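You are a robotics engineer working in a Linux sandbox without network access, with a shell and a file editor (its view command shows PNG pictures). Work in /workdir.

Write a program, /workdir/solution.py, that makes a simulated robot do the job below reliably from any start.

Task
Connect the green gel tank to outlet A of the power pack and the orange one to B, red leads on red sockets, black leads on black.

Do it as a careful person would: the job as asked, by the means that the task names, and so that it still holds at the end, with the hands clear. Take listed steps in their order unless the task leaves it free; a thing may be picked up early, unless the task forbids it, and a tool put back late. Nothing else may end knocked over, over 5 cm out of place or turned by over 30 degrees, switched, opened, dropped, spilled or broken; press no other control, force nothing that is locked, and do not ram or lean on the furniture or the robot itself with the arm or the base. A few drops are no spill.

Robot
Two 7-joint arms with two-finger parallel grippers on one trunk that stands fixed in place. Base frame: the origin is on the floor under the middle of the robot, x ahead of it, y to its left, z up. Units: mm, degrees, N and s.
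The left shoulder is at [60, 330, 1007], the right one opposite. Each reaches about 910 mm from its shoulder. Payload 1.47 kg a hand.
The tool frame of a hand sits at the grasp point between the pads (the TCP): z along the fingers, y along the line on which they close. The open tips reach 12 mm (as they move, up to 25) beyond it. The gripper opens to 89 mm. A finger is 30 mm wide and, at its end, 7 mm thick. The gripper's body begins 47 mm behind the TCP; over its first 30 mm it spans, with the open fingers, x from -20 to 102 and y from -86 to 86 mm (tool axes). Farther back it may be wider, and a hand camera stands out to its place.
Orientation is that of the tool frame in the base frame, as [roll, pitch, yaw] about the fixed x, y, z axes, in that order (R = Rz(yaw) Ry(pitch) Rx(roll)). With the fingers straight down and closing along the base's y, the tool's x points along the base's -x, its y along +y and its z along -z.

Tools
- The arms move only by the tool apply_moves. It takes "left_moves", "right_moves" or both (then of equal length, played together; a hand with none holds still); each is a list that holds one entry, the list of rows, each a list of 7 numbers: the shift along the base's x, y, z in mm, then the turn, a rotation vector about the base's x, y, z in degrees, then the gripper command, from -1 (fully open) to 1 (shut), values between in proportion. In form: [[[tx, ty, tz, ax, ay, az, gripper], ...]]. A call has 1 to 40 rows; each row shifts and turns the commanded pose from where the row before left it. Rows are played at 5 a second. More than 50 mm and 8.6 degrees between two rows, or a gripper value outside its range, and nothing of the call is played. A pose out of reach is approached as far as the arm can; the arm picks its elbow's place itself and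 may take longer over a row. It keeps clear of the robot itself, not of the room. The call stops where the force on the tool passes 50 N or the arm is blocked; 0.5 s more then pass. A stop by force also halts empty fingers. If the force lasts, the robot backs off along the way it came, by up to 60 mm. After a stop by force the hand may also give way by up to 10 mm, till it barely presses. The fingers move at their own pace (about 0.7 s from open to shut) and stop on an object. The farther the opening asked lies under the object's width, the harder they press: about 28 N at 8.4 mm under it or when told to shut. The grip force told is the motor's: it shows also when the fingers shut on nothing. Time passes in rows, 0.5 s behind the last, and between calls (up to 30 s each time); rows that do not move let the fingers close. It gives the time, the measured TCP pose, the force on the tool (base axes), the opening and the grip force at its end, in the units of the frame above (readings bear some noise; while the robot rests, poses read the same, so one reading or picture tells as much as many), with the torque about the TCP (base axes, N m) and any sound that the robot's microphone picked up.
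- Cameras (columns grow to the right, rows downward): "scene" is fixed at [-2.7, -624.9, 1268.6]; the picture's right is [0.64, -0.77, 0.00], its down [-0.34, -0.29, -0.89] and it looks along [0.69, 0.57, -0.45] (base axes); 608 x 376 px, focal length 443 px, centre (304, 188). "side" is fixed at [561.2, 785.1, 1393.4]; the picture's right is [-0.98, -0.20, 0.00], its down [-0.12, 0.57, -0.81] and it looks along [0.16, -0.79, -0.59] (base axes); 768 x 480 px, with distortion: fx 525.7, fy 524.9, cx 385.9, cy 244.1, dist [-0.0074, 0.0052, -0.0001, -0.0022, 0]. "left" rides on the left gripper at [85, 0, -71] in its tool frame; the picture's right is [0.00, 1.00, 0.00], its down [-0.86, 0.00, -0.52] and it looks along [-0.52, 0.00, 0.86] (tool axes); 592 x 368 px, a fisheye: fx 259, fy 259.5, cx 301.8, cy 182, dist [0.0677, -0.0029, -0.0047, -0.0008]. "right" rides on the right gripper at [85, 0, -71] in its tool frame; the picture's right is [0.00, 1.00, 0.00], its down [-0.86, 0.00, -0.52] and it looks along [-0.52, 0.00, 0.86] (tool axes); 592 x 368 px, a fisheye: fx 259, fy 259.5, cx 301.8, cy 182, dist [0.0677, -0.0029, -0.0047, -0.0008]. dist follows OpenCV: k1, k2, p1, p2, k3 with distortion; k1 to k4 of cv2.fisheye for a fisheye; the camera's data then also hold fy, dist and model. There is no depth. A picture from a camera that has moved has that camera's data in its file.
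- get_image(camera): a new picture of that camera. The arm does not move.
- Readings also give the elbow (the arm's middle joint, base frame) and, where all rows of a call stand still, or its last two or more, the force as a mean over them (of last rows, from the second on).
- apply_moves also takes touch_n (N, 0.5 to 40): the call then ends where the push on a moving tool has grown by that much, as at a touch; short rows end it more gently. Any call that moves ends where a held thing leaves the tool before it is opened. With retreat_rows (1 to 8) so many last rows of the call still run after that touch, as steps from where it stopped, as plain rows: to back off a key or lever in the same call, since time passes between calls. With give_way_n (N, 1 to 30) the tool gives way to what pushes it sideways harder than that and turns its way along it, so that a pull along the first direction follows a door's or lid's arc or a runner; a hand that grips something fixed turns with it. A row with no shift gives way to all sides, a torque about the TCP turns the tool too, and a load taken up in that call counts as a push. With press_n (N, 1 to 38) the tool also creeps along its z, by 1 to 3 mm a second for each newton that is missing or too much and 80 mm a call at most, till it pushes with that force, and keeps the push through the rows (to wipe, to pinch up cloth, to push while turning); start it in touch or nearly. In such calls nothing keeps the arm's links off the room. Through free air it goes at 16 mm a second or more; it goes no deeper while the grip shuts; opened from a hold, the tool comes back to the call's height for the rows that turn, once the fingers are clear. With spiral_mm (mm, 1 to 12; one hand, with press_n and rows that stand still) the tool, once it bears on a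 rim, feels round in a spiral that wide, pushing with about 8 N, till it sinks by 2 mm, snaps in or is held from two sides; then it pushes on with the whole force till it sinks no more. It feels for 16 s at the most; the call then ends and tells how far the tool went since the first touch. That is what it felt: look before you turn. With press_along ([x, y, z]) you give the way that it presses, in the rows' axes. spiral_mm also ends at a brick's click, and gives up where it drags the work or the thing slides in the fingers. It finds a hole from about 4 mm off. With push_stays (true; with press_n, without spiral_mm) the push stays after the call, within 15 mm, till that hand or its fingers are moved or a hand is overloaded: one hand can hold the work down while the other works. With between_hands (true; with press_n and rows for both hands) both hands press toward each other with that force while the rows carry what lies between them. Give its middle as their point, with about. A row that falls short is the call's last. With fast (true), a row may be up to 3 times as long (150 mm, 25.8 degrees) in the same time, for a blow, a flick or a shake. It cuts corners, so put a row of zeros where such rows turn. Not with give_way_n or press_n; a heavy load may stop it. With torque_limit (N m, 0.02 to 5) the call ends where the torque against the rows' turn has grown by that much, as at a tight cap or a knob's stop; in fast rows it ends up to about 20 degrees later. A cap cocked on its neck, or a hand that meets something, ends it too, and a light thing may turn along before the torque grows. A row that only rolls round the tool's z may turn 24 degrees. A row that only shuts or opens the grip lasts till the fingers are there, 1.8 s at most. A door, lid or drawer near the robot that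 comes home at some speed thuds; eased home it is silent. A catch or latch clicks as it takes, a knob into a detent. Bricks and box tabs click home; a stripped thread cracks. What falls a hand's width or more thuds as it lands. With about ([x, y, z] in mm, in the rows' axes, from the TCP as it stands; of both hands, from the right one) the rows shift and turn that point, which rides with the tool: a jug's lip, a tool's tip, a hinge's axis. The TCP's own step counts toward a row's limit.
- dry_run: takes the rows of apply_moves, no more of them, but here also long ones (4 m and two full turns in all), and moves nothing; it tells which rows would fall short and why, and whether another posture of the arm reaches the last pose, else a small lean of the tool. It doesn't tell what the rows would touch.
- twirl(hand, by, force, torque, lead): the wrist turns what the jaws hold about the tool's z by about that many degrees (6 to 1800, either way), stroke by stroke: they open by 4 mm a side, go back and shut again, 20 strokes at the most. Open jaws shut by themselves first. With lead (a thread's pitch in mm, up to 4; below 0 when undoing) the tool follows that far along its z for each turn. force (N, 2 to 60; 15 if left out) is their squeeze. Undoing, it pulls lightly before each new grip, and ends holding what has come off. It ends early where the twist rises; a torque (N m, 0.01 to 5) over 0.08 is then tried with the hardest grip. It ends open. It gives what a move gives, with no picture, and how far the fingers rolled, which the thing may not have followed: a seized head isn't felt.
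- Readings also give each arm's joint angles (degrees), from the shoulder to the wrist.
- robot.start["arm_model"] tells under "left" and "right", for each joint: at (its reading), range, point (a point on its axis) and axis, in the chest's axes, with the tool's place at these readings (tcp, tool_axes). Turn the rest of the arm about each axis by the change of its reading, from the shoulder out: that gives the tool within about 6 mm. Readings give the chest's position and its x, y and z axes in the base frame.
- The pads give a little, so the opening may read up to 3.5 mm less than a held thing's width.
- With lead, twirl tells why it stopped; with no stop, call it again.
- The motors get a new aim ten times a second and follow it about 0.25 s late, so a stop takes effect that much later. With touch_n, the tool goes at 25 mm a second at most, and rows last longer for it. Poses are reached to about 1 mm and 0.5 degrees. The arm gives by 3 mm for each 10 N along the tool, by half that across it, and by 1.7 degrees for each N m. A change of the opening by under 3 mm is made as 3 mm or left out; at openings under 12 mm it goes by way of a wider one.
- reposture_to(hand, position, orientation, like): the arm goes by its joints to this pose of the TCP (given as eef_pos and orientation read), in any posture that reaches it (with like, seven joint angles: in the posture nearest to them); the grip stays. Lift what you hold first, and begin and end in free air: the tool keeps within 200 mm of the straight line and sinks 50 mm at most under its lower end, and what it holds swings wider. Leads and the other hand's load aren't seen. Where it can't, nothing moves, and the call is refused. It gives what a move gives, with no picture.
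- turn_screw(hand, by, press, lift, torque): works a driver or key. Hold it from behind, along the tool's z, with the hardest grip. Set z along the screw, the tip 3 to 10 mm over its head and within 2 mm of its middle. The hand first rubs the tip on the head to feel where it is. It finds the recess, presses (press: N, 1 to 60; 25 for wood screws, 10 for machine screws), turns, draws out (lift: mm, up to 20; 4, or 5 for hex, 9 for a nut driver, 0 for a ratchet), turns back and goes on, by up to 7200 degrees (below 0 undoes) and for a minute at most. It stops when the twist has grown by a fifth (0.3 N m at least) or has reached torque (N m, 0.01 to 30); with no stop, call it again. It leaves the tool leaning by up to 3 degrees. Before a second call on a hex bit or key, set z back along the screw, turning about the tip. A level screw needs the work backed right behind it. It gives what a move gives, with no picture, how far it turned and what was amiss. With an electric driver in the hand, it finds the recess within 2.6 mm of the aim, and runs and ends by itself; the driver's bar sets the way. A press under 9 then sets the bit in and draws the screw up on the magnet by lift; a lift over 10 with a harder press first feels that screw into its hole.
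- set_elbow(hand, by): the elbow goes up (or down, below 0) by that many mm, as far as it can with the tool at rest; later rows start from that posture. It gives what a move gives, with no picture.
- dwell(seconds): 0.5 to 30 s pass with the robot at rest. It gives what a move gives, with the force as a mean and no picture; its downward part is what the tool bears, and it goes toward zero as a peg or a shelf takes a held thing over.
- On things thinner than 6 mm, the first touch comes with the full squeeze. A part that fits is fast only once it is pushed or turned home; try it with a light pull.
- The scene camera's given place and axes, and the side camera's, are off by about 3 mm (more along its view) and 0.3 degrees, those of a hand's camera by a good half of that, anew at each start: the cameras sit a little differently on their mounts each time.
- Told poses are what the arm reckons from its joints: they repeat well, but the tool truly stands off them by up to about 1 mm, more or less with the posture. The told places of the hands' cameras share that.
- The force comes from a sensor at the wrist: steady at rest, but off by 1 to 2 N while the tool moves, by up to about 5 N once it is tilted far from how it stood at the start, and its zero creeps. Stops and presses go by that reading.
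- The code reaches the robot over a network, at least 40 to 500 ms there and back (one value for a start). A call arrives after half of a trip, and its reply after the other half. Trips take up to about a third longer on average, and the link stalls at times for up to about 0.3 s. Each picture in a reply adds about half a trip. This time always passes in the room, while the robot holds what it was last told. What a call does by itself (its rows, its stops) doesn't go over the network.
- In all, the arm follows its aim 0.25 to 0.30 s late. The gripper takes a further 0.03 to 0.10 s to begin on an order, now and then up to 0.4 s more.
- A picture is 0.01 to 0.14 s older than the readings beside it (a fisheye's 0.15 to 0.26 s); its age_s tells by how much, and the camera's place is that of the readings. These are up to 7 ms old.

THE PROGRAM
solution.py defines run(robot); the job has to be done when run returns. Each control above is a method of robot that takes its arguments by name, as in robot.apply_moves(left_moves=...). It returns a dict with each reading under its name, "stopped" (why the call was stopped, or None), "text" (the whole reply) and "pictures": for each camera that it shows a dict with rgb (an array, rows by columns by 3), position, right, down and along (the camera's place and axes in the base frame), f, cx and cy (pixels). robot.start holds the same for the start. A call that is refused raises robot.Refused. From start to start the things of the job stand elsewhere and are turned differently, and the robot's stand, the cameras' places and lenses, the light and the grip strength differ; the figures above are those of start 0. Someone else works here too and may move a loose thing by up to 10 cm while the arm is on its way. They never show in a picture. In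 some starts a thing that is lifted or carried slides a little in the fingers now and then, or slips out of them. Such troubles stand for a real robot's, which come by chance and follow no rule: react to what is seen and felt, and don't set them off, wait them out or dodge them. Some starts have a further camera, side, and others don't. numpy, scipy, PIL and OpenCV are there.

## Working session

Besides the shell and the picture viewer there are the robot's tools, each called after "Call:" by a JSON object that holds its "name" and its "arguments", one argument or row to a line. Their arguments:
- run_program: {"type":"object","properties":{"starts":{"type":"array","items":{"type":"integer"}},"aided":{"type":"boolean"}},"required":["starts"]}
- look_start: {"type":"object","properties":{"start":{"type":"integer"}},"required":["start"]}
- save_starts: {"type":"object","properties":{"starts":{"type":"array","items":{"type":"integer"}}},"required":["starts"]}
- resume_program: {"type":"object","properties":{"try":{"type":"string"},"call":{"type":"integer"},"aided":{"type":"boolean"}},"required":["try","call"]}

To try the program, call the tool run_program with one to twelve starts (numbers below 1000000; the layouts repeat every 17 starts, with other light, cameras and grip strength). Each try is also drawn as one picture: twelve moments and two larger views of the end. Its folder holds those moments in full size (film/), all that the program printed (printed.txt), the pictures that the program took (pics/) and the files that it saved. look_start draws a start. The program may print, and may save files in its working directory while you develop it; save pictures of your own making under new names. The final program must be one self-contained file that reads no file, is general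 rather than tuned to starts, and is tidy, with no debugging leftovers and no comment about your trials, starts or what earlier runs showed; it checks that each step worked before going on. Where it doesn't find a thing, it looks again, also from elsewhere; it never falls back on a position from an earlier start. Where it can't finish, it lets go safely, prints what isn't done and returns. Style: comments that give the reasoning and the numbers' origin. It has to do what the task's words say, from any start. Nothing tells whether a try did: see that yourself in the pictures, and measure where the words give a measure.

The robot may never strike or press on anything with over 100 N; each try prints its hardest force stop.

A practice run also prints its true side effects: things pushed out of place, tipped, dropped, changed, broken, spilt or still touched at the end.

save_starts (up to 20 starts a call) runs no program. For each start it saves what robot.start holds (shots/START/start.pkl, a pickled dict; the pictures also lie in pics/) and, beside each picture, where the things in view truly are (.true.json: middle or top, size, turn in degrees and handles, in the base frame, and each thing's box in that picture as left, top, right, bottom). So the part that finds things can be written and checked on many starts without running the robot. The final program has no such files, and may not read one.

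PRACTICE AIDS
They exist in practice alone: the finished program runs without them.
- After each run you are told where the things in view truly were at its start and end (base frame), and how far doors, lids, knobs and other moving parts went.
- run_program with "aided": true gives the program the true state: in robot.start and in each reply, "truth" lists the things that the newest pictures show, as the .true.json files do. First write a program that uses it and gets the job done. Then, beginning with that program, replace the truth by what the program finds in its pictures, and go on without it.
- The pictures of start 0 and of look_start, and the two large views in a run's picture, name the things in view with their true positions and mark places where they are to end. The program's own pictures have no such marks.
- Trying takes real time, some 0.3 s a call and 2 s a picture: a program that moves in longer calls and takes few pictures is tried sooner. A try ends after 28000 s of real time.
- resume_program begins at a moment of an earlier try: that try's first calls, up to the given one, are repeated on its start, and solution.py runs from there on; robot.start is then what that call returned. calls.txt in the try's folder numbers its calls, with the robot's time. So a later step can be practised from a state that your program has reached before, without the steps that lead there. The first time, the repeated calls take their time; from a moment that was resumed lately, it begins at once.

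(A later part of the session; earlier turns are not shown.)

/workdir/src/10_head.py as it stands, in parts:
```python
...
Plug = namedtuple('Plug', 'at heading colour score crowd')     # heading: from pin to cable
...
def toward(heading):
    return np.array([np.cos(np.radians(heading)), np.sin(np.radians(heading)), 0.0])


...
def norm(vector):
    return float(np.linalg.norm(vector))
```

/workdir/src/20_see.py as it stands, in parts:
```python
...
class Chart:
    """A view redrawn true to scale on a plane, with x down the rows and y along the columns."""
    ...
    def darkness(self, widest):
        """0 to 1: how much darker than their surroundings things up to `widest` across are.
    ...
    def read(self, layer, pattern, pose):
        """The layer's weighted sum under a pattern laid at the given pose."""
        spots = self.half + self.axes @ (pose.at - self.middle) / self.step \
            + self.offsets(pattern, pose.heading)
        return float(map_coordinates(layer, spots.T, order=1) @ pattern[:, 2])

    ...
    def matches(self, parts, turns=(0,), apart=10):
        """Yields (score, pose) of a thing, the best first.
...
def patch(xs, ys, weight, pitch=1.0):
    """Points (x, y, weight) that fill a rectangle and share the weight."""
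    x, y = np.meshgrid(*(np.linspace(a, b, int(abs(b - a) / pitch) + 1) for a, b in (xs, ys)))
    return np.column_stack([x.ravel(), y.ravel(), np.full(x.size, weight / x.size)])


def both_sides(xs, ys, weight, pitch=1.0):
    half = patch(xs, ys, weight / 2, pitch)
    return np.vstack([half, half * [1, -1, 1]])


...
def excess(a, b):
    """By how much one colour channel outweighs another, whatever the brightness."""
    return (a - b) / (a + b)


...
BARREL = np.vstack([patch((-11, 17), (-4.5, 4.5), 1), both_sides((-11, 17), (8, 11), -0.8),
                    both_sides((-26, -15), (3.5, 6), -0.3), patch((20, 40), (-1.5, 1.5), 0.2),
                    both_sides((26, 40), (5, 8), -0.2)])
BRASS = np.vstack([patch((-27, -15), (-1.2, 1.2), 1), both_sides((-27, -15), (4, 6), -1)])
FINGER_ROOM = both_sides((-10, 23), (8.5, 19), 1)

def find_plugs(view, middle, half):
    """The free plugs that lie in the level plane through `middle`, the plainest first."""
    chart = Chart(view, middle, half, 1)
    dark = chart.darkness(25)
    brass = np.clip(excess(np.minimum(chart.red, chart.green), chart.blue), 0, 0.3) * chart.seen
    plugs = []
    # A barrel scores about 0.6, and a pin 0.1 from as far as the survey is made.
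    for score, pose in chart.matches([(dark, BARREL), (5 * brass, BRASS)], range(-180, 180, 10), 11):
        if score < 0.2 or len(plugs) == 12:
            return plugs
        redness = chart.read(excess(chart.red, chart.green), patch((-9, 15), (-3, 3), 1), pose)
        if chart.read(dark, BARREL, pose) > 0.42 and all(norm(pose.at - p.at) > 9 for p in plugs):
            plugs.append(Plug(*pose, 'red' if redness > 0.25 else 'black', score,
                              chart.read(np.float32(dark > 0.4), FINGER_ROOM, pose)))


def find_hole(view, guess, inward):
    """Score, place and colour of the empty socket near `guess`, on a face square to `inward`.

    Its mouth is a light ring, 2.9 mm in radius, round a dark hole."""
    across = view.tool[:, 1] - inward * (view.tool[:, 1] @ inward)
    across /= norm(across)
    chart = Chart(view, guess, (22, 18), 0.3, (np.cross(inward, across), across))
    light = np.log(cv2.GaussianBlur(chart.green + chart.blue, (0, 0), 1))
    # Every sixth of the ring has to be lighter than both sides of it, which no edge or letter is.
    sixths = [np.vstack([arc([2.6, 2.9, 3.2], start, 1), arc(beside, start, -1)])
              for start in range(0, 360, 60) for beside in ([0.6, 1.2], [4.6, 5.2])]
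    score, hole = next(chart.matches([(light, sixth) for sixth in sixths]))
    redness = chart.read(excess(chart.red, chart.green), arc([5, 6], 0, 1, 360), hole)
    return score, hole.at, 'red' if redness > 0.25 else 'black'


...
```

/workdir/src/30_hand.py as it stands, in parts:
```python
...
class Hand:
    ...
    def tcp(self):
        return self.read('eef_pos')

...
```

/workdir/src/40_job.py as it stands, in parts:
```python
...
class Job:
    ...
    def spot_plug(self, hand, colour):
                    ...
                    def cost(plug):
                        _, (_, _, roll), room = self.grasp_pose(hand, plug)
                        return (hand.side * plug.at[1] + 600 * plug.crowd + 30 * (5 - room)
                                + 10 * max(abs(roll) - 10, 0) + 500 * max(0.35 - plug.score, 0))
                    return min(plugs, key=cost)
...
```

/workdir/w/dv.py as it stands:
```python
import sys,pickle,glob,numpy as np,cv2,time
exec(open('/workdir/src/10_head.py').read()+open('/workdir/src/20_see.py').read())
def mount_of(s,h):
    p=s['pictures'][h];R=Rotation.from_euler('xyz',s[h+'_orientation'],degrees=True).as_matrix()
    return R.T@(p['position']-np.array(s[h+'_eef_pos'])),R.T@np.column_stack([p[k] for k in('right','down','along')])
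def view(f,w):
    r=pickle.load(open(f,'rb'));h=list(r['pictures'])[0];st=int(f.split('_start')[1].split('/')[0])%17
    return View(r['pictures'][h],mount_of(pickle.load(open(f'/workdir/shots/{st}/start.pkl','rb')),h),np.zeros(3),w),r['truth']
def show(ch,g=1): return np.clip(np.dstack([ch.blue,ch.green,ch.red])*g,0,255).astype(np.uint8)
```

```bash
        at = self.level(tank.at + [-40, hand.side * 160, 0], FINGERTIP)
        hand.go((self.level(hand.tcp, 170), None), step=20)
        if abs(hand.angles[0]) > 90 and hand.side * (tank.at[1] - hand.tcp[1]) > 0:
            hand.go(*self.round_the_front(hand)[::-1], step=25)
        hand.go((at + 130 * UP, (0, 0, 0)), step=25)
        hand.feel(at - 5 * UP)
        hand.grip(JAWS)
        hand.tip = None
        hand.go((hand.tcp + 60 * UP, None), step=15)

    # -------------------------------------------------------------------------------- carrying

    def round_the_front(self, hand):
        """Waypoints that take a lead round the tank's near end, so its slack falls in front."""
        tank = self.tanks[self.tank_of[hand]]
        front = tank.at[0] - TANK_HALF[0] - 100
        return [(self.level((front + 20, tank.at[1] + 100 * hand.side), 150), (-40 * hand.side, 0, 0)),
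                (self.level((front, tank.at[1] - 50 * hand.side), 150), (-120 * hand.side, 0, 0))]

    def plugging_pose(self, hand, socket, gap):
        """TCP and angles that put the pin's tip `gap` in front of a socket."""
        mouth, inward = self.mouth(socket)
        if socket.on_pack:
            angles = (self.pack.heading - 180 * hand.side, 0, 0)
        else:
            angles = (0, 90, -self.TANK_ROLL * hand.side)
        return mouth - gap * inward - tool_axes(angles) @ hand.tip, angles

    def carry(self, hand, socket):
        """Brings the plug to a place above its socket from which nothing is in the way."""
        at, angles = self.plugging_pose(hand, socket, 45 if socket.on_pack else 70)
        if socket.on_pack:
            way = self.round_the_front(hand) + [(self.level(at, 170), angles)]
        else:
            # Rolling first keeps the tool off the forearm's line, where the wrist would flip.
            beside = self.level(at + 110 * hand.side * Y, 180)
            way = [((hand.tcp + beside) / 2, (0, 20, angles[2])), (beside, (0, 80, angles[2])),
                   (at, angles)]
        hand.go(*way, step=25)

    def approach(self, hand, socket):
        """Comes to hover before the socket; gives the view from there and the hole in it."""
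        for attempt in range(4):
            if socket.on_pack:
                self.watch_pack(self.other(hand), attempt)
            elif attempt:
                at, angles = self.plugging_pose(hand, socket, 60 + 20 * attempt)
                hand.go((at - (40 + 30 * attempt) * tool_axes(angles)[:, 2], angles), step=20)
                self.track_tank(hand.look(), socket.tank)
            at, angles = self.plugging_pose(hand, socket, self.HOVER)
            hand.go(([*at[:2], hand.tcp[2]], angles), step=20)
            if not hand.feel(at, newtons=5):
                for _ in range(3):
                    hand.settle(at)
                    view = hand.look()
                    self.check_hold(hand, view)
                    mouth, inward = self.mouth(socket)
                    score, hole, colour = find_hole(view, mouth, inward)
                    if score < 0.1 or colour != socket.colour:
                        break
                    at = hole - self.HOVER * inward - tool_axes(angles) @ hand.tip
                    if norm(at - hand.tcp) < 5:
                        return view, hole
            hand.go((self.level(hand.tcp, 170), None), step=15)
        raise Trouble('the socket was not found')

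    # ------------------------------------------------------------------------- holding the pack

    def other(self, hand):
        return self.hands[hand is self.hands[0]]

    def watch_pack(self, hand, attempt):
        self.go_home(hand)
        at, angles = self.home_pose(hand)
        for nearer in (0, 70, 130)[min(attempt, 1):]:
            if nearer:
                hand.go((at + [nearer / 2, -nearer * hand.side, 0], angles))
            if self.track_pack(hand.look()):
                break

    def hold_pack(self, hand):
        """Presses the pack down with 30 N: by itself it slides at 14 N, and a plug takes up to 35.

        The hand leans back toward its own side to leave room for the other.  Gives the wrench in
        free air, which is needed to let go."""
        angles = (-70 * hand.side, 35, 0)
        spot = self.level(self.pack.at + 25 * toward(self.pack.heading), PACK_TOP)
        at = spot - tool_axes(angles) @ self.HEEL
        hand.opening = 5
        hand.go((at + 110 * UP, angles), (at + 45 * UP, None))
        rest = hand.wrench
        if not hand.feel(at - 8 * UP, step=3) or hand.tcp[2] > at[2] + 14:
            raise Trouble('the top of the pack was not felt')
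        for push in (15, 30):
            hand.bear(-push * UP, self.HEEL, rest)
        return rest

    HEEL = np.array([-14, 0, FINGERTIP])        # the fingertips' lower edge when they lean

    def release_pack(self, hand, rest):
        if rest is not None:
            hand.unload(self.HEEL, rest)
        hand.go((hand.tcp + 50 * UP, None), step=15)
        hand.opening = JAWS
        self.go_home(hand)

    # ------------------------------------------------------------------------------ plugging in

    def enter(self, hand, socket, view, hole, search):
        """Brings the pin 5 mm into its socket; gives the hole and the wrench in free air."""
        inward, square = self.mouth(socket)[1], tool_axes(hand.angles)

        def before(point, gap):
            return point - gap * inward - square @ hand.tip

        # A touch 6 mm beside the hole tells how far the face is, which one picture cannot.
        beside = hole + 6 * square[:, 1]
        hand.go((before(beside, 9), None), step=8)
        if not hand.feel(before(beside, -9), newtons=2.5, step=1.5):
            raise Trouble('the pin met no face beside the socket')
        hole = view.onto(hole, hand.tcp + hand.axes @ hand.tip, inward)
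        hand.go((hand.tcp - 4 * inward, None), step=4)
        hand.settle(before(hole, 3), step=4)
        rest = hand.wrench
        hand.feel(before(hole, -5), newtons=4, step=1.5)
        for push in (5, 8):
            if self.depth(hand, hole, inward) < 3.5:
                hand.bear(push * inward, hand.tip, rest, inward)
        if self.depth(hand, hole, inward) < 3.5:
            hand.unload(hand.tip, rest)
            raise Trouble('the pin missed the socket')
        return hole, rest

    @staticmethod
    def depth(hand, hole, inward):
        return (hand.tcp + hand.axes @ hand.tip - hole) @ inward

    def push_home(self, hand, hole, inward, rest):
        """Pushes no harder than it takes, 4 N more at each stall, till the plug snaps in."""
        hand.snapped = False
        push, advance, depth = 3, 2.5, self.depth(hand, hole, inward)
        while not hand.snapped and push < 45 and depth < PIN + 4:
            stopped = hand.bear(push * inward, hand.tip, rest, advance * inward)
            before, depth = depth, self.depth(hand, hole, inward)
            if stopped:
                break
            if depth > before + 0.7 and (rest - hand.wrench)[:3] @ inward < push + 2:
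                advance = 2.5
            else:
                push, advance = push + 4, 0.5
        hand.unload(hand.tip, rest)
        return hand.snapped

    def plug_in(self, hand, socket):
        helper, holding, inward = self.other(hand), None, self.mouth(socket)[1]
        view, hole = self.approach(hand, socket)
        try:
            if socket.on_pack:
                holding = self.hold_pack(helper)
            for attempt in range(3):
                try:
                    hole, rest = self.enter(hand, socket, view, hole, attempt)
                    if self.push_home(hand, hole, inward, rest):
                        self.seated.add(socket)
                        hand.grip(JAWS)
                        hand.tip = None
                        return
                    raise Trouble('the plug did not snap in')
                except Trouble:
                    hand.settle(hole - self.HOVER * inward - tool_axes(hand.angles) @ hand.tip, step=4)
                    view = hand.look()
                    self.check_hold(hand, view)
                    score, hole, _ = find_hole(view, hole, inward)
                    if attempt == 2 or score < 0.1:
                        raise
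        finally:
            if socket.on_pack:
                self.release_pack(helper, holding)

    def withdraw(self, hand, socket):
        """Draws the open fingers straight back off the plug, then out from under its cable."""
        back = -hand.axes[:, 2]
        hand.go((hand.tcp + 45 * back - 4 * self.mouth(socket)[1], None), step=12)
        if socket.on_pack:
            hand.go((self.level(hand.tcp, 260), None), step=25)
        else:
            away = self.level(hand.tcp + 80 * back, 170)
            hand.go((away, None), (away + 60 * UP, (0, 20, hand.angles[2])), step=25)
        self.go_home(hand)

    def connect(self, hand, socket):
        """Fills one socket, starting again from the table whenever a step fails."""
        for _ in range(5):
            try:
                self.pick_up(hand, socket.colour)
                self.carry(hand, socket)
                self.plug_in(hand, socket)
                self.withdraw(hand, socket)
                return
            except Trouble as trouble:
                print(f'{describe(socket)}: {trouble}')
                self.recover(hand)
            if socket in self.seated:
                return

    def recover(self, hand):
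        try:
            if hand.holds_plug():
                self.put_down(hand)
            hand.grip(JAWS)
            hand.go((hand.tcp - 50 * hand.axes[:, 2], None), step=15)
            self.go_home(hand)
        except Trouble as trouble:
            print(f'While clearing the {hand.name} hand: {trouble}')

    def run(self):
        self.get_ready()
        missing = []
        for hand in self.hands:
            for colour in ('red', 'black'):
                for on_pack in (False, True):
                    socket = Socket(self.tank_of[hand], colour, on_pack)
                    if not on_pack or socket._replace(on_pack=False) in self.seated:
                        self.connect(hand, socket)
                    if socket not in self.seated:
                        missing.append(describe(socket))
        return missing


def describe(socket):
    place = f'outlet {"AB"[socket.tank == "orange"]}' if socket.on_pack else f'the {socket.tank} tank'
    return f'{socket.colour} socket of {place}'


def run(robot):
    try:
        missing = Job(robot).run()
    except Trouble as trouble:
        print(f'Not done: {trouble}.')
    else:
        print('Not done: ' + '; '.join(missing) + '.' if missing else 'All eight plugs are in.')
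E
cat > w/dev.py <<'E'


# ======== development logging (never in the final build) ========
import pickle as _pk, time as _time, traceback as _tb
np.set_printoptions(precision=1, suppress=True, linewidth=250)
_log = open('log.txt', 'w', buffering=1)
_S = {'n': 0, 'calls': 0, 'truth': None, 'depth': 0, 'views': []}
def _f(x):
    if isinstance(x, (Hand,)): return x.name
    if isinstance(x, (Job,)): return ''
    if isinstance(x, View): return 'v%d' % x.n
    if isinstance(x, (float, np.floating)): return '%.2f' % x
    if isinstance(x, np.ndarray): return str(x).replace('  ', ' ')
    if isinstance(x, (tuple, list)): return '(' + ' '.join(_f(y) for y in x) + ')'
    return str(x)
def _w(*a): _log.write(' ' * _S['depth'] + ' '.join(_f(x) for x in a) + '\n')
def _wrap(owner, name, enter=False):
    fn = getattr(owner, name) if owner else globals()[name]
    def g(*a, **k):
        if enter: _w('>', name, *a, 'call', _S['calls']); _S['depth'] += 1
        try:
            r = fn(*a, **k)
        except Exception as e:
            if not getattr(e, 'seen', 0):
                e.seen = 1; _w('!!', name, repr(e), '' if isinstance(e, Trouble) else _tb.format_exc())
            raise
        finally:
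            if enter: _S['depth'] -= 1
        if not enter: _w('=', name, *a, '->', r)
        elif r is not None: _w('<', name, r)
        return r
    if owner: setattr(owner, name, g)
    else: globals()[name] = g
for _n in [n for n in list(globals()) if n.startswith('find_')] + ['nearest_point']: _wrap(None, _n)
for _n in 'connect pick_up spot_plug close_look carry approach hold_pack release_pack enter push_home put_down withdraw recover get_ready go_home relocate drag_free shove verify'.split():
    if hasattr(Job, _n): _wrap(Job, _n, True)
_wrap(Hand, 'unwind')
_play, _look = Hand.play, Hand.look
def _p(self, steps, **o):
    r = _play(self, steps, **o); L = self.reading
    _w('m%d' % _S['calls'], self.name[0], 't%.0f' % L['t'], len(steps), self.tcp, 'F', self.wrench[:3], 'w', float(self.read('gripper_width')), 'J', np.round(self.read('joint angles')).astype(int), 'ez%d' % self.read('elbow')[2], (L['stopped'] or '')[24:75], L.get('heard') or '')
    return r
def _l(self):
    v = _look(self); _S['n'] += 1; v.n = _S['n']
    _S['views'].append(dict(n=v.n, hand=self.name, mount=self.mount, shift=self.camera_shift, width=float(self.read('gripper_width')), truth=_S['truth'], tip=self.tip, call=_S['calls']))
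    _pk.dump(_S['views'], open('views.pkl', 'wb'))
    T = _S['truth'] or []
    _w('v%d' % v.n, self.name, *[(t['name'][0], np.array(t['centre']).astype(int), int(t['yaw']), int(t['tilt'])) for t in T if 'plug' in t['name'] and norm(t['centre'] - v.tcp) < 380])
    if self.tip is not None:
        P = [t for t in T if 'plug' in t['name']]
        if P:
            t = min(P, key=lambda t: norm(t['centre'] - v.tcp)); _w('  held truth centre in tool', v.tool.T @ (t['centre'] - v.tcp), 'tilt', t['tilt'])
    return v
Hand.play, Hand.look = _p, _l
class _R:
    def __init__(s, r): s.r = r; s.start = r.start; s.Refused = r.Refused
    def __getattr__(s, n):
        def g(**k):
            r = getattr(s.r, n)(**k); _S['calls'] += 1
            if n == 'get_image': _S['truth'] = r.pop('truth', None)
            else: r.pop('truth', None)
            return r
        return g
_run = run
def run(robot):
    t = _time.time()
    try: _run(_R(robot))
    except Exception: _w(_tb.format_exc()); print(_tb.format_exc()[-600:])
    _w('real', _time.time() - t)
E
cat > mk.sh <<'E'
#!/bin/bash
# mk.sh = dev build with logging; mk.sh final = clean build
cd /workdir
if [ "$1" = final ]; then cat src/*.py > solution.py; else cat src/*.py w/dev.py $1 > solution.py; fi
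python3 -c "import ast;ast.parse(open('solution.py').read())" && (python3 -m pyflakes solution.py 2>/dev/null; wc -l solution.py)
E
chmod +x mk.sh; ./mk.sh
sed -i "s/,h),w),r\['truth'\]/,h),np.zeros(3),w),r['truth']/" w/dv.py
cat > w/t8.py <<'E'
exec(open('w/dv.py').read()+open('src/30_hand.py').read()+open('src/40_job.py').read())
np.set_printoptions(precision=1,suppress=True,linewidth=200)
for st in (1,2,4,6,7,9,11,12,14,15,16):
    class R: start=pickle.load(open(f'shots/{st}/start.pkl','rb'))
    J=Job(R);t=time.time()
    V=[view(f'runs/008_start{st}/{h}_survey.pkl',88.8) for h in('left','right')]
    ok=J.find_things([v for v,_ in V]);t1=time.time()-t
    out=[]
    for v,T in V:
        for c in('red','black'): out.append(['%.2f'%p.score for p in J.free_plugs(v,c,J.level(v.tcp+70*X,6),(260,330))])
    print(st,ok,'%.1f'%J.table,'%.1fs'%t1,str(out).replace("'",''),[(round(s,2),q[:2]) for s,q in [find_camera_shift(view(f'runs/008_start{st}/{h}_near0.pkl',22)[0],22) for h in('left','right')]])
E
python3 w/t8.py 2>&1 | sed 's/array//g'
```

```text
1055 solution.py
1 True 740.4 9.0s [[0.53, 0.51], [0.54, 0.54], [0.49, 0.45], [0.50, 0.47, 0.45, 0.44]] [(0.93, ([ 3. , -0.6])), (0.98, ([-1.5, -0.1]))]
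2 True 742.2 9.0s [[0.47], [0.51, 0.45], [0.57, 0.55], [0.60, 0.56]] [(0.97, ([-0.3,  0.3])), (1.25, ([-1.1,  1.8]))]
4 True 738.5 8.9s [[0.49, 0.47], [0.59, 0.58], [0.39, 0.36], [0.51, 0.46]] [(0.43, ([1.5, 2.4])), (0.37, ([ 1. , -0.3]))]
6 True 737.0 9.0s [[0.47, 0.46], [0.50, 0.48], [0.60, 0.53], [0.61, 0.60]] [(0.32, ([-2.4, -1.2])), (1.14, ([-0.3,  1.3]))]
7 True 742.0 9.2s [[0.55, 0.54], [0.54, 0.53], [0.56, 0.54], [0.43, 0.39]] [(0.58, ([ 3. , -0.6])), (0.31, ([-3.3,  0.6]))]
9 True 738.9 8.6s [[0.48, 0.44], [0.43, 0.33], [0.51, 0.46], [0.58, 0.51]] [(0.92, ([-0.9,  0.6])), (1.12, ([-0.1,  0.3]))]
11 True 741.1 8.6s [[0.57, 0.47], [0.57, 0.54], [0.53, 0.52], [0.56, 0.54, 0.53, 0.51, 0.49, 0.47, 0.44]] [(0.96, ([ 0.8, -2.7])), (0.63, ([-0.9, -2.1]))]
12 True 739.0 8.7s [[0.50, 0.50], [0.47, 0.45], [0.47, 0.46], [0.51, 0.42, 0.41]] [(0.55, ([2.3, 1.5])), (1.1, ([-0.9,  0.3]))]
14 True 741.4 8.5s [[0.50, 0.50], [0.48, 0.47], [0.46, 0.45], [0.55, 0.52]] [(0.86, ([2.5, 1.8])), (1.18, ([-0.3,  1.8]))]
15 True 740.7 8.9s [[0.46, 0.46], [0.36, 0.35], [0.51, 0.49], [0.44, 0.42]] [(0.93, ([-1. , -0.9])), (0.54, ([-0.9,  0.3]))]
16 True 742.7 8.9s [[0.49, 0.43], [0.42, 0.39], [0.47, 0.47], [0.63, 0.62]] [(0.9, ([-2.1, -1.5])), (1.13, ([-2.4,  0.7]))]
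```

```bash
cd /workdir; cat > w/t9.py <<'E'
exec(open('w/dv.py').read())
np.set_printoptions(precision=2,suppress=True,linewidth=200)
ims=[]
for f in('1/right_survey','11/right_survey','12/right_survey','2/left_survey'):
    v,T=view(f'runs/008_start{f}.pkl',88.8);mid=[v.tcp[0]+70,v.tcp[1],746]
    ch=Chart(v,mid,(230,330),1);im=show(ch,1.3)
    for p in find_plugs(v,mid,(260,330)):
        a=(p.at-mid)[:2]+ch.half;b=a-29*toward(p.heading)[:2];cv2.line(im,tuple(int(x) for x in a[::-1]),tuple(int(x) for x in b[::-1]),(0,255,255),1);cv2.circle(im,tuple(int(x) for x in a[::-1]),16,(255,255,0),1)
    ims.append(im[::-1,::-1])
cv2.imwrite('w/m.png',np.vstack([np.hstack(ims[:2]),np.hstack(ims[2:])]))
E
python3 w/t9.py
```

```text
(no output)
```

View /workdir/w/m.png

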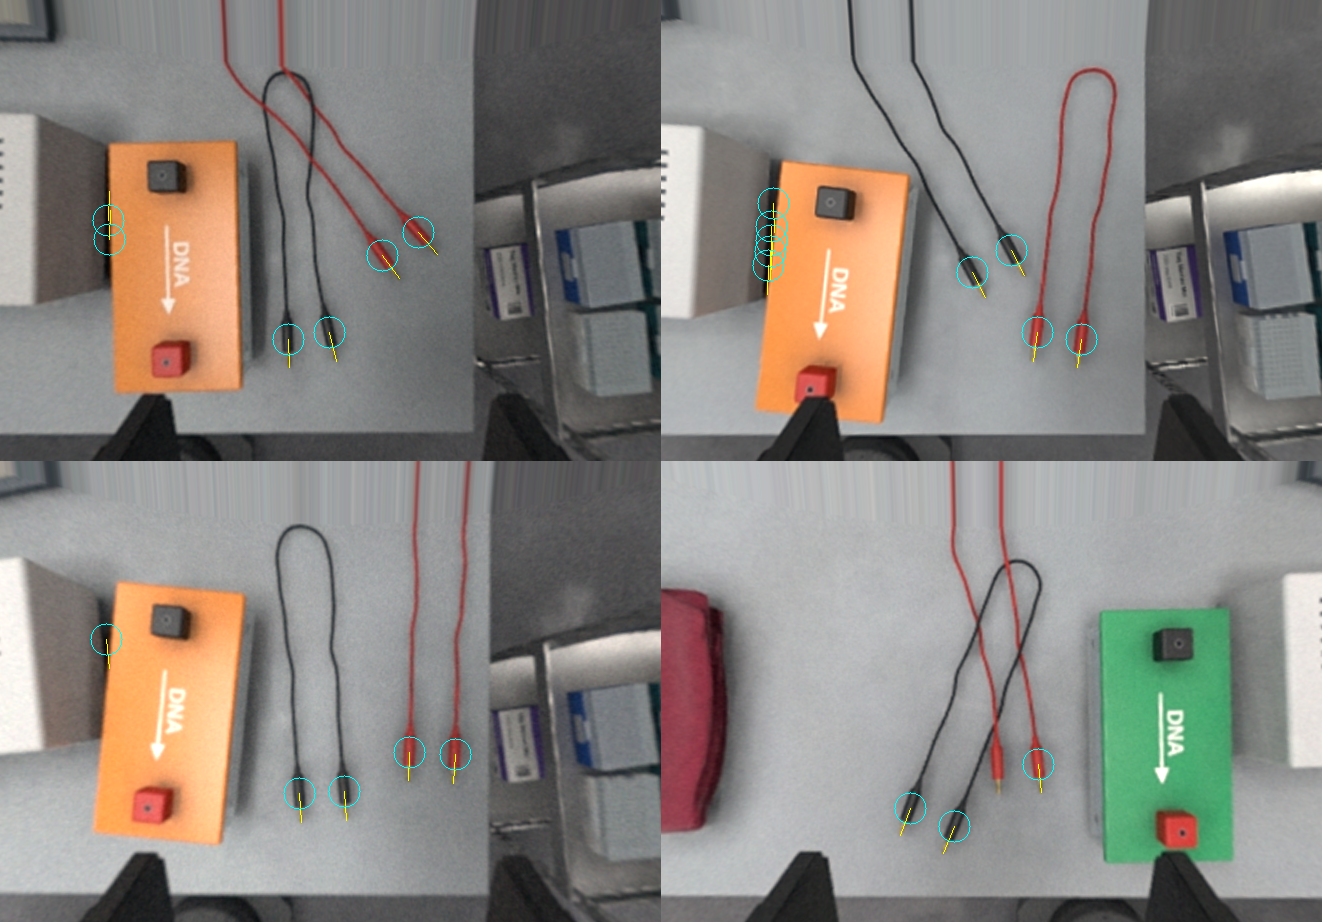

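```bash
cd /workdir; python3 - <<'E'
s=open('src/20_see.py').read()
s=s.replace("BRASS = np.vstack([patch((-27, -15), (-1.2, 1.2), 1), both_sides((-27, -15), (4, 6), -1)])",
"BRASS = [np.vstack([patch((-27, -15), (-1.2, 1.2), 1), patch((-27, -15), flank, -1)])\n         for flank in ((4, 6), (-6, -4))]")
s=s.replace("""    for score, pose in chart.matches([(dark, BARREL), (5 * brass, BRASS)], range(-180, 180, 10), 11):""",
"""    parts = [(dark, BARREL)] * 2 + [(5 * brass, pattern) for pattern in BRASS]
    for score, pose in chart.matches(parts, range(-180, 180, 10), apart=11):""")
s=s.replace("dark = chart.darkness(25)","dark = chart.darkness(35)").replace("BARREL, pose) > 0.42","BARREL, pose) > 0.36")
open('src/20_see.py','w').write(s)
E
python3 w/t7.py plug > w/o.txt; grep "FALSE\|MISS" w/o.txt; grep "^2/left" w/o.txt
```

```text
1/right_survey    0.50(1.8,1.6,-0) 0.46(4.1,1.4,0) 0.45(3.4,1.5,0) 0.41(4.1,1.4,-0) FALSE 0.24 black [ 745.8 -226.7]
12/right_survey   0.43(1.5,-1.5,-0) 0.42(3.4,-1.4,-1) 0.41(2.2,-0.6,-0) 0.40(3.2,-0.7,0) FALSE 0.26 black [ 761.4 -115. ]
3/010_survey      FALSE 0.48 red [562.1 158.8] 0.41(0.2,0.3,0) FALSE 0.41 red [611.  121.5] 0.40(0.6,0.3,-1) 0.39(-0.1,0.5,-0) FALSE 0.35 red [724.6 156.8] FALSE 0.34 red [716.8 151.7] FALSE 0.31 red [815.7 200.3]
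3/020_survey      FALSE 0.45 red [563.4 160.9] 0.41(-1.0,0.9,-1) 0.39(-1.0,0.8,-0)
3/029_survey      FALSE 0.44 red [562.2 158.9] 0.42(-1.4,-0.9,179)
3/048_survey      0.60(0.9,0.6,-1) 0.52(1.8,0.6,-1)c0.10 0.46(1.1,-1.0,0) FALSE 0.29 red [518.4 -67. ] FALSE 0.26 red [606.2 -44.5] FALSE 0.23 red [635.3 -64.5]
3/058_survey      0.56(1.5,0.9,-1) 0.56(1.6,0.9,-1) FALSE 0.39 red [512.7 -57.7] FALSE 0.27 red [530.1 -75.2]
3/067_survey      0.54(2.1,0.1,0) FALSE 0.39 red [511.7 -58.7] FALSE 0.33 black [735.5 -66. ] FALSE 0.25 red [528.8 -75.8]
1/right_near1     0.57(0.5,0.3,-1) 0.55(1.6,2.3,-0) 0.52(1.3,1.5,-1) FALSE 0.20 red [ 722.6 -475.5]
11/left_near0     0.55(-3.1,-3.1,0) 0.52(-2.1,-3.1,-1) 0.44(-2.0,-3.6,-0) FALSE 0.21 red [712.2 285.1]
11/left_near1     0.55(-1.2,-3.8,-1) 0.53(-2.7,-3.4,-0) 0.50(-2.7,-3.7,0) FALSE 0.20 red [699.8 324.3] FALSE 0.20 red [709.1 284.3]
14/left_near0     0.50(-0.2,2.1,0) 0.46(-0.2,2.9,-0) 0.43(2.4,2.5,-1)c0.04 FALSE 0.21 red [675.8 292.3]
14/right_near0    0.56(0.3,1.8,-1) 0.51(0.9,1.5,-0) 0.47(0.8,1.7,0) FALSE 0.21 red [ 711.5 -375.3] FALSE 0.21 red [ 660.1 -434.9] FALSE 0.20 red [ 697.9 -416.7]
14/right_near1    0.49(1.4,0.9,-2)c0.03 0.49(1.0,1.1,-0) 0.46(1.5,1.1,-0) FALSE 0.22 red [ 646.3 -443.1]
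15/right_near0    0.55(1.6,-0.5,-1) 0.55(1.9,-0.6,-1) 0.45(2.4,-1.5,1) FALSE 0.22 red [ 662.3 -394.3]
16/right_near1    0.54(2.8,-1.1,-2)c0.05 0.49(2.1,0.1,-2) 0.41(2.1,0.4,-0) FALSE 0.22 red [ 619.1 -368.4] FALSE 0.22 red [ 641.9 -369.4] FALSE 0.20 red [ 630.1 -369.7]
2/left_near0      0.58(1.5,-0.1,-1) 0.56(0.6,0.2,-0) 0.52(1.6,-1.6,-0) MISS [636.0, 300.0, 746.0]
2/left_near1      0.53(2.2,0.3,-0) 0.51(1.9,0.3,-0) MISS [636.0, 300.0, 746.0]
6/left_near0      0.52(2.7,0.5,1) 0.47(2.8,0.2,0) FALSE 0.21 red [596.1 319.2]
6/right_near0     0.60(-1.6,0.0,-1) 0.56(-1.6,0.4,-1) 0.46(-2.4,1.9,-1) 0.26(1.2,3.3,-1) FALSE 0.22 red [ 674.9 -415.5] FALSE 0.22 red [ 708.9 -402.6]
7/left_near1      0.53(-3.3,0.4,-1) 0.53(-4.2,0.1,-1) 0.53(-4.4,-0.7,0) FALSE 0.21 red [685.9 392.9]
7/right_near0     0.59(2.4,-0.3,-2) 0.58(2.6,-0.3,-1) 0.48(2.7,1.0,-0) FALSE 0.21 red [ 656.4 -323.2]
7/right_near1     0.56(2.6,-0.4,-2) 0.51(2.5,-1.6,-3)c0.07 0.50(2.6,0.1,-1) FALSE 0.21 red [ 690.6 -325. ]
2/left_survey     0.51(2.4,2.0,-0) 0.47(3.5,-0.3,-0) 0.44(2.0,2.0,-0) 0.39(3.5,0.6,0)c0.10
2/left_near0      0.58(1.5,-0.1,-1) 0.56(0.6,0.2,-0) 0.52(1.6,-1.6,-0) MISS [636.0, 300.0, 746.0]
2/left_near1      0.53(2.2,0.3,-0) 0.51(1.9,0.3,-0) MISS [636.0, 300.0, 746.0]
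```

```bash
cd /workdir; python3 - <<'E'
s=open('src/20_see.py').read()
a=s.index("    dark = chart.darkness(35)");b=s.index("def find_hole")
s=s[:a]+'''    dark = np.clip((chart.darkness(35) - 0.2) / 0.3, 0, 1)      # a lead gives 0.6, its shadow 0.2
    yellow = np.minimum(chart.red, chart.green) - chart.blue
    brass = np.clip(yellow / cv2.blur(chart.green, (25, 25)), 0, 0.25) * chart.seen * 6
    parts = [(dark, BARREL)] * 2 + [(brass, pattern) for pattern in BRASS]
    plugs = []
    for count, (score, pose) in enumerate(chart.matches(parts, range(-180, 180, 10), apart=11)):
        if score < 0.25 or count == 25:
            return plugs
        redness = chart.read(excess(chart.red, chart.green), CORE, pose)
        if chart.read(dark, CORE, pose) > 0.85 and all(norm(pose.at - p.at) > 9 for p in plugs):
            plugs.append(Plug(*pose, 'red' if redness > 0.25 else 'black', score,
                              chart.read(np.float32(dark > 0.7), FINGER_ROOM, pose)))


'''+s[b:]
s=s.replace("FINGER_ROOM = both","CORE = patch((-10, 16), (-4, 4), 1)\nFINGER_ROOM = both")
open('src/20_see.py','w').write(s)
E
python3 w/t7.py plug > w/o.txt; grep "FALSE\|MISS" w/o.txt; grep "^2/left" w/o.txt; grep -o " 0\.[0-9]*(" w/o.txt | sort | tr -d '(' | head -12 | tr '\n' ' '
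```

```text
1/right_survey    0.97(4.3,1.4,0) 0.96(1.8,1.7,-0) 0.89(4.2,1.4,-0) 0.87(3.0,1.6,0) FALSE 0.47 black [ 689.  -653.8] FALSE 0.29 black [ 653.  -657.2]
11/right_survey   1.10(1.5,-2.0,0) 1.08(1.0,-2.0,0) 1.07(1.5,-1.6,0) 1.05(2.4,-1.6,0) FALSE 0.27 black [ 498.8 -250.3] FALSE 0.26 black [ 697.8 -554.5]
12/right_survey   1.00(1.7,-1.5,-1) 1.00(3.5,-1.4,-1) 0.87(2.2,-0.6,-0) 0.81(2.4,-0.6,-0) FALSE 0.31 black [ 680.3 -554.9] FALSE 0.30 black [ 724.3 -552.1]
14/right_survey   1.03(2.0,2.6,-0) 1.03(2.7,2.1,0) 0.88(2.3,1.7,0) 0.87(3.5,1.0,0) FALSE 0.27 black [ 697.8 -546.5] FALSE 0.26 black [ 681.6 -548. ] FALSE 0.26 black [ 723.7 -545.3]
15/right_survey   1.07(2.3,-3.0,-0) 0.95(1.4,-2.4,-0) 0.83(1.1,-1.4,-1) 0.78(1.4,-1.6,-1) FALSE 0.31 black [ 694.2 -556.5] FALSE 0.30 black [ 648.7 -559.9]
16/right_survey   1.10(2.3,0.4,-0) 1.09(2.7,0.9,-0) 0.90(1.7,0.8,-1) 0.87(1.7,0.8,-0) FALSE 0.32 black [ 728.1 -502.9] FALSE 0.32 black [ 662.3 -508.5] FALSE 0.32 black [ 716.4 -504.1] FALSE 0.30 black [ 649.4 -509.3]
2/right_survey    1.18(-0.9,3.5,-1) 1.16(-0.5,3.8,-1) 1.15(-1.1,3.9,0) 1.14(-1.1,4.6,1) FALSE 0.26 black [ 711.5 -545.2] FALSE 0.26 black [ 661.2 -549. ]
6/right_survey    1.16(0.6,2.1,-0) 1.09(0.6,0.6,-0) 1.05(-0.2,0.8,-1) 1.00(-0.2,1.4,-1) FALSE 0.30 black [ 689.2 -552.3] FALSE 0.29 black [ 728.  -549.2]
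7/right_survey    1.13(4.1,0.2,-0) 1.10(4.1,0.3,-1) 0.82(2.8,-0.2,-1) 0.71(2.9,0.2,-1) FALSE 0.58 black [ 725.3 -452.8] FALSE 0.51 black [ 684.6 -455.7] FALSE 0.34 black [ 662.2 -456.3] FALSE 0.29 black [ 653.  -458.1]
9/right_survey    1.10(2.6,2.0,-1) 1.00(0.8,2.4,-1) 0.89(1.9,2.0,-0)c0.14 0.89(0.9,2.7,0) FALSE 0.45 black [ 710.1 -552.2] FALSE 0.43 black [ 731.9 -550.9] FALSE 0.42 black [ 658.  -556.7] FALSE 0.37 black [ 695.4 -553.4] FALSE 0.28 black [ 644.9 -557.8]
3/010_survey      0.96(-0.1,0.3,0) 0.83(0.5,0.2,-1) FALSE 0.78 red [562.6 158.9] 0.78(-0.3,0.5,-1)
3/020_survey      0.92(-1.0,0.9,-1) 0.76(-1.5,0.7,-1) FALSE 0.72 red [563.1 160.4]
3/029_survey      0.89(-1.8,-1.0,179) FALSE 0.67 red [561.9 158.4]
3/039_survey      1.06(1.0,0.8,-2) 1.05(2.0,-0.3,-1) 1.01(0.7,-0.2,-0) 0.59(3.3,-0.5,1) FALSE 0.36 black [ 700.  -511.9] FALSE 0.28 black [ 660.1 -515.8]
3/048_survey      1.08(1.0,0.9,-1) 0.89(1.9,0.7,-1)c0.10 0.85(0.6,-1.0,0) FALSE 0.44 red [534.6 -89.1] FALSE 0.30 red [528.  -71.9] FALSE 0.27 black [ 724.  -509.4] FALSE 0.25 black [ 703.3 -511.2] FALSE 0.25 black [ 655.1 -515.7]
3/058_survey      1.06(1.5,1.1,-1) 0.98(2.4,1.1,-1) FALSE 0.43 red [534.8 -89.5] FALSE 0.33 red [527.3 -71.7] FALSE 0.29 black [ 657.4 -515.3] FALSE 0.25 black [ 688.  -512.7]
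3/067_survey      0.98(2.5,0.4,-0) FALSE 0.42 red [533.6 -90.1] FALSE 0.36 black [ 728. -510.] FALSE 0.35 black [735.1 -66.6] FALSE 0.34 black [732.5 -85.4] FALSE 0.33 red [526.4 -72.7] FALSE 0.28 black [ 656.5 -517.2] FALSE 0.28 black [ 699.1 -512.5]
12/left_near0     0.96(-1.2,3.5,0)c0.09 MISS [667.0, 310.0, 746.0]
15/right_near1    1.07(1.6,-1.3,-0) 1.01(1.9,-2.0,-1) 0.93(2.0,-1.3,-3)c0.03 FALSE 0.34 black [ 708.6 -501. ]
16/right_near1    0.89(2.1,0.3,-0) 0.83(2.8,-1.2,-2)c0.04 MISS [592.0, -365.0, 746.0]
2/left_near0      1.09(0.3,-0.0,-1) 1.08(1.3,-0.3,-1) 1.05(0.9,-1.6,-0) MISS [636.0, 300.0, 746.0]
6/right_near0     1.02(-2.4,1.8,-1) 0.98(-1.8,0.4,-1) 0.36(1.2,3.8,-1) MISS [642.0, -280.0, 746.0]
7/right_near0     1.06(2.7,1.0,-0) 0.98(2.6,-0.3,-1) 0.91(2.4,-0.4,-2) FALSE 0.27 red [ 656. -323.]
2/left_survey     1.10(2.3,2.1,-1) 0.96(1.9,2.1,-1) 0.93(3.5,0.6,0)c0.10 0.91(3.5,-0.2,-1)
2/left_near0      1.09(0.3,-0.0,-1) 1.08(1.3,-0.3,-1) 1.05(0.9,-1.6,-0) MISS [636.0, 300.0, 746.0]
2/left_near1      1.07(1.8,0.3,-0) 1.00(2.0,0.2,-1) 0.83(1.3,-0.8,1)c0.10
 0.36  0.59  0.62  0.71  0.71  0.71  0.73  0.74  0.75  0.76  0.78  0.78 
```

```bash
cd /workdir; cat > w/t9.py <<'E'
exec(open('w/dv.py').read())
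cols=[]
for f in('12/left_near0','16/right_near1','2/left_near0','6/right_near0','9/right_near0'):
    v,T=view(f'runs/008_start{f}.pkl',22);mid=[v.tcp[0]+25,v.tcp[1],746]
    ch=Chart(v,mid,(100,100),1);im=show(ch,1.3)
    for t in T:
        if 'plug' in t['name']: a=(np.array(t['centre'])-mid)[:2]+ch.half;cv2.circle(im,tuple(int(x) for x in a[::-1]),1,(255,255,0),1)
    dark=np.clip((ch.darkness(35)-.2)/.3,0,1);brass=np.clip((np.minimum(ch.red,ch.green)-ch.blue)/cv2.blur(ch.green,(25,25)),0,.25)*4
    cols.append(np.vstack([im[::-1,::-1],(np.dstack([dark,np.maximum(dark,brass),dark*0+brass])*255).astype(np.uint8)[::-1,::-1]]))
cv2.imwrite('w/m.png',cv2.resize(np.hstack(cols),None,fx=1.6,fy=1.6))
E
python3 w/t9.py
```

```text
(no output)
```

View /workdir/w/m.png

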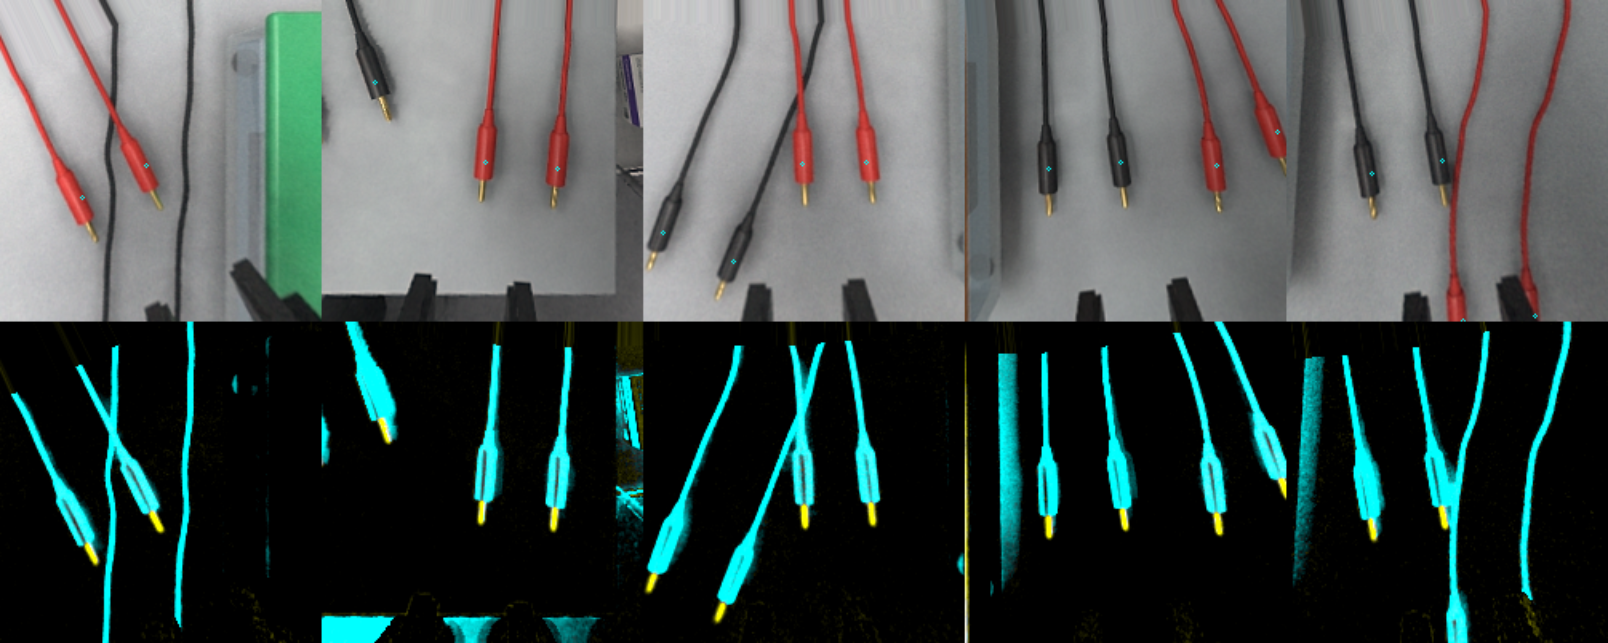

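```bash
cd /workdir; sed -i 's/chart.read(dark, CORE, pose) > 0.85/chart.read(dark, CORE, pose) > 0.68/; s/if score < 0.25 or count == 25/if score < 0.4 or count == 25/' src/20_see.py; sed -i 's/500 \* max(0.35 - plug.score, 0)/1000 * max(0.7 - plug.score, 0)/' src/40_job.py; python3 w/t7.py plug > w/o.txt; grep -c FALSE w/o.txt; grep MISS w/o.txt; ./mk.sh
```

```text
9
1058 solution.py
```

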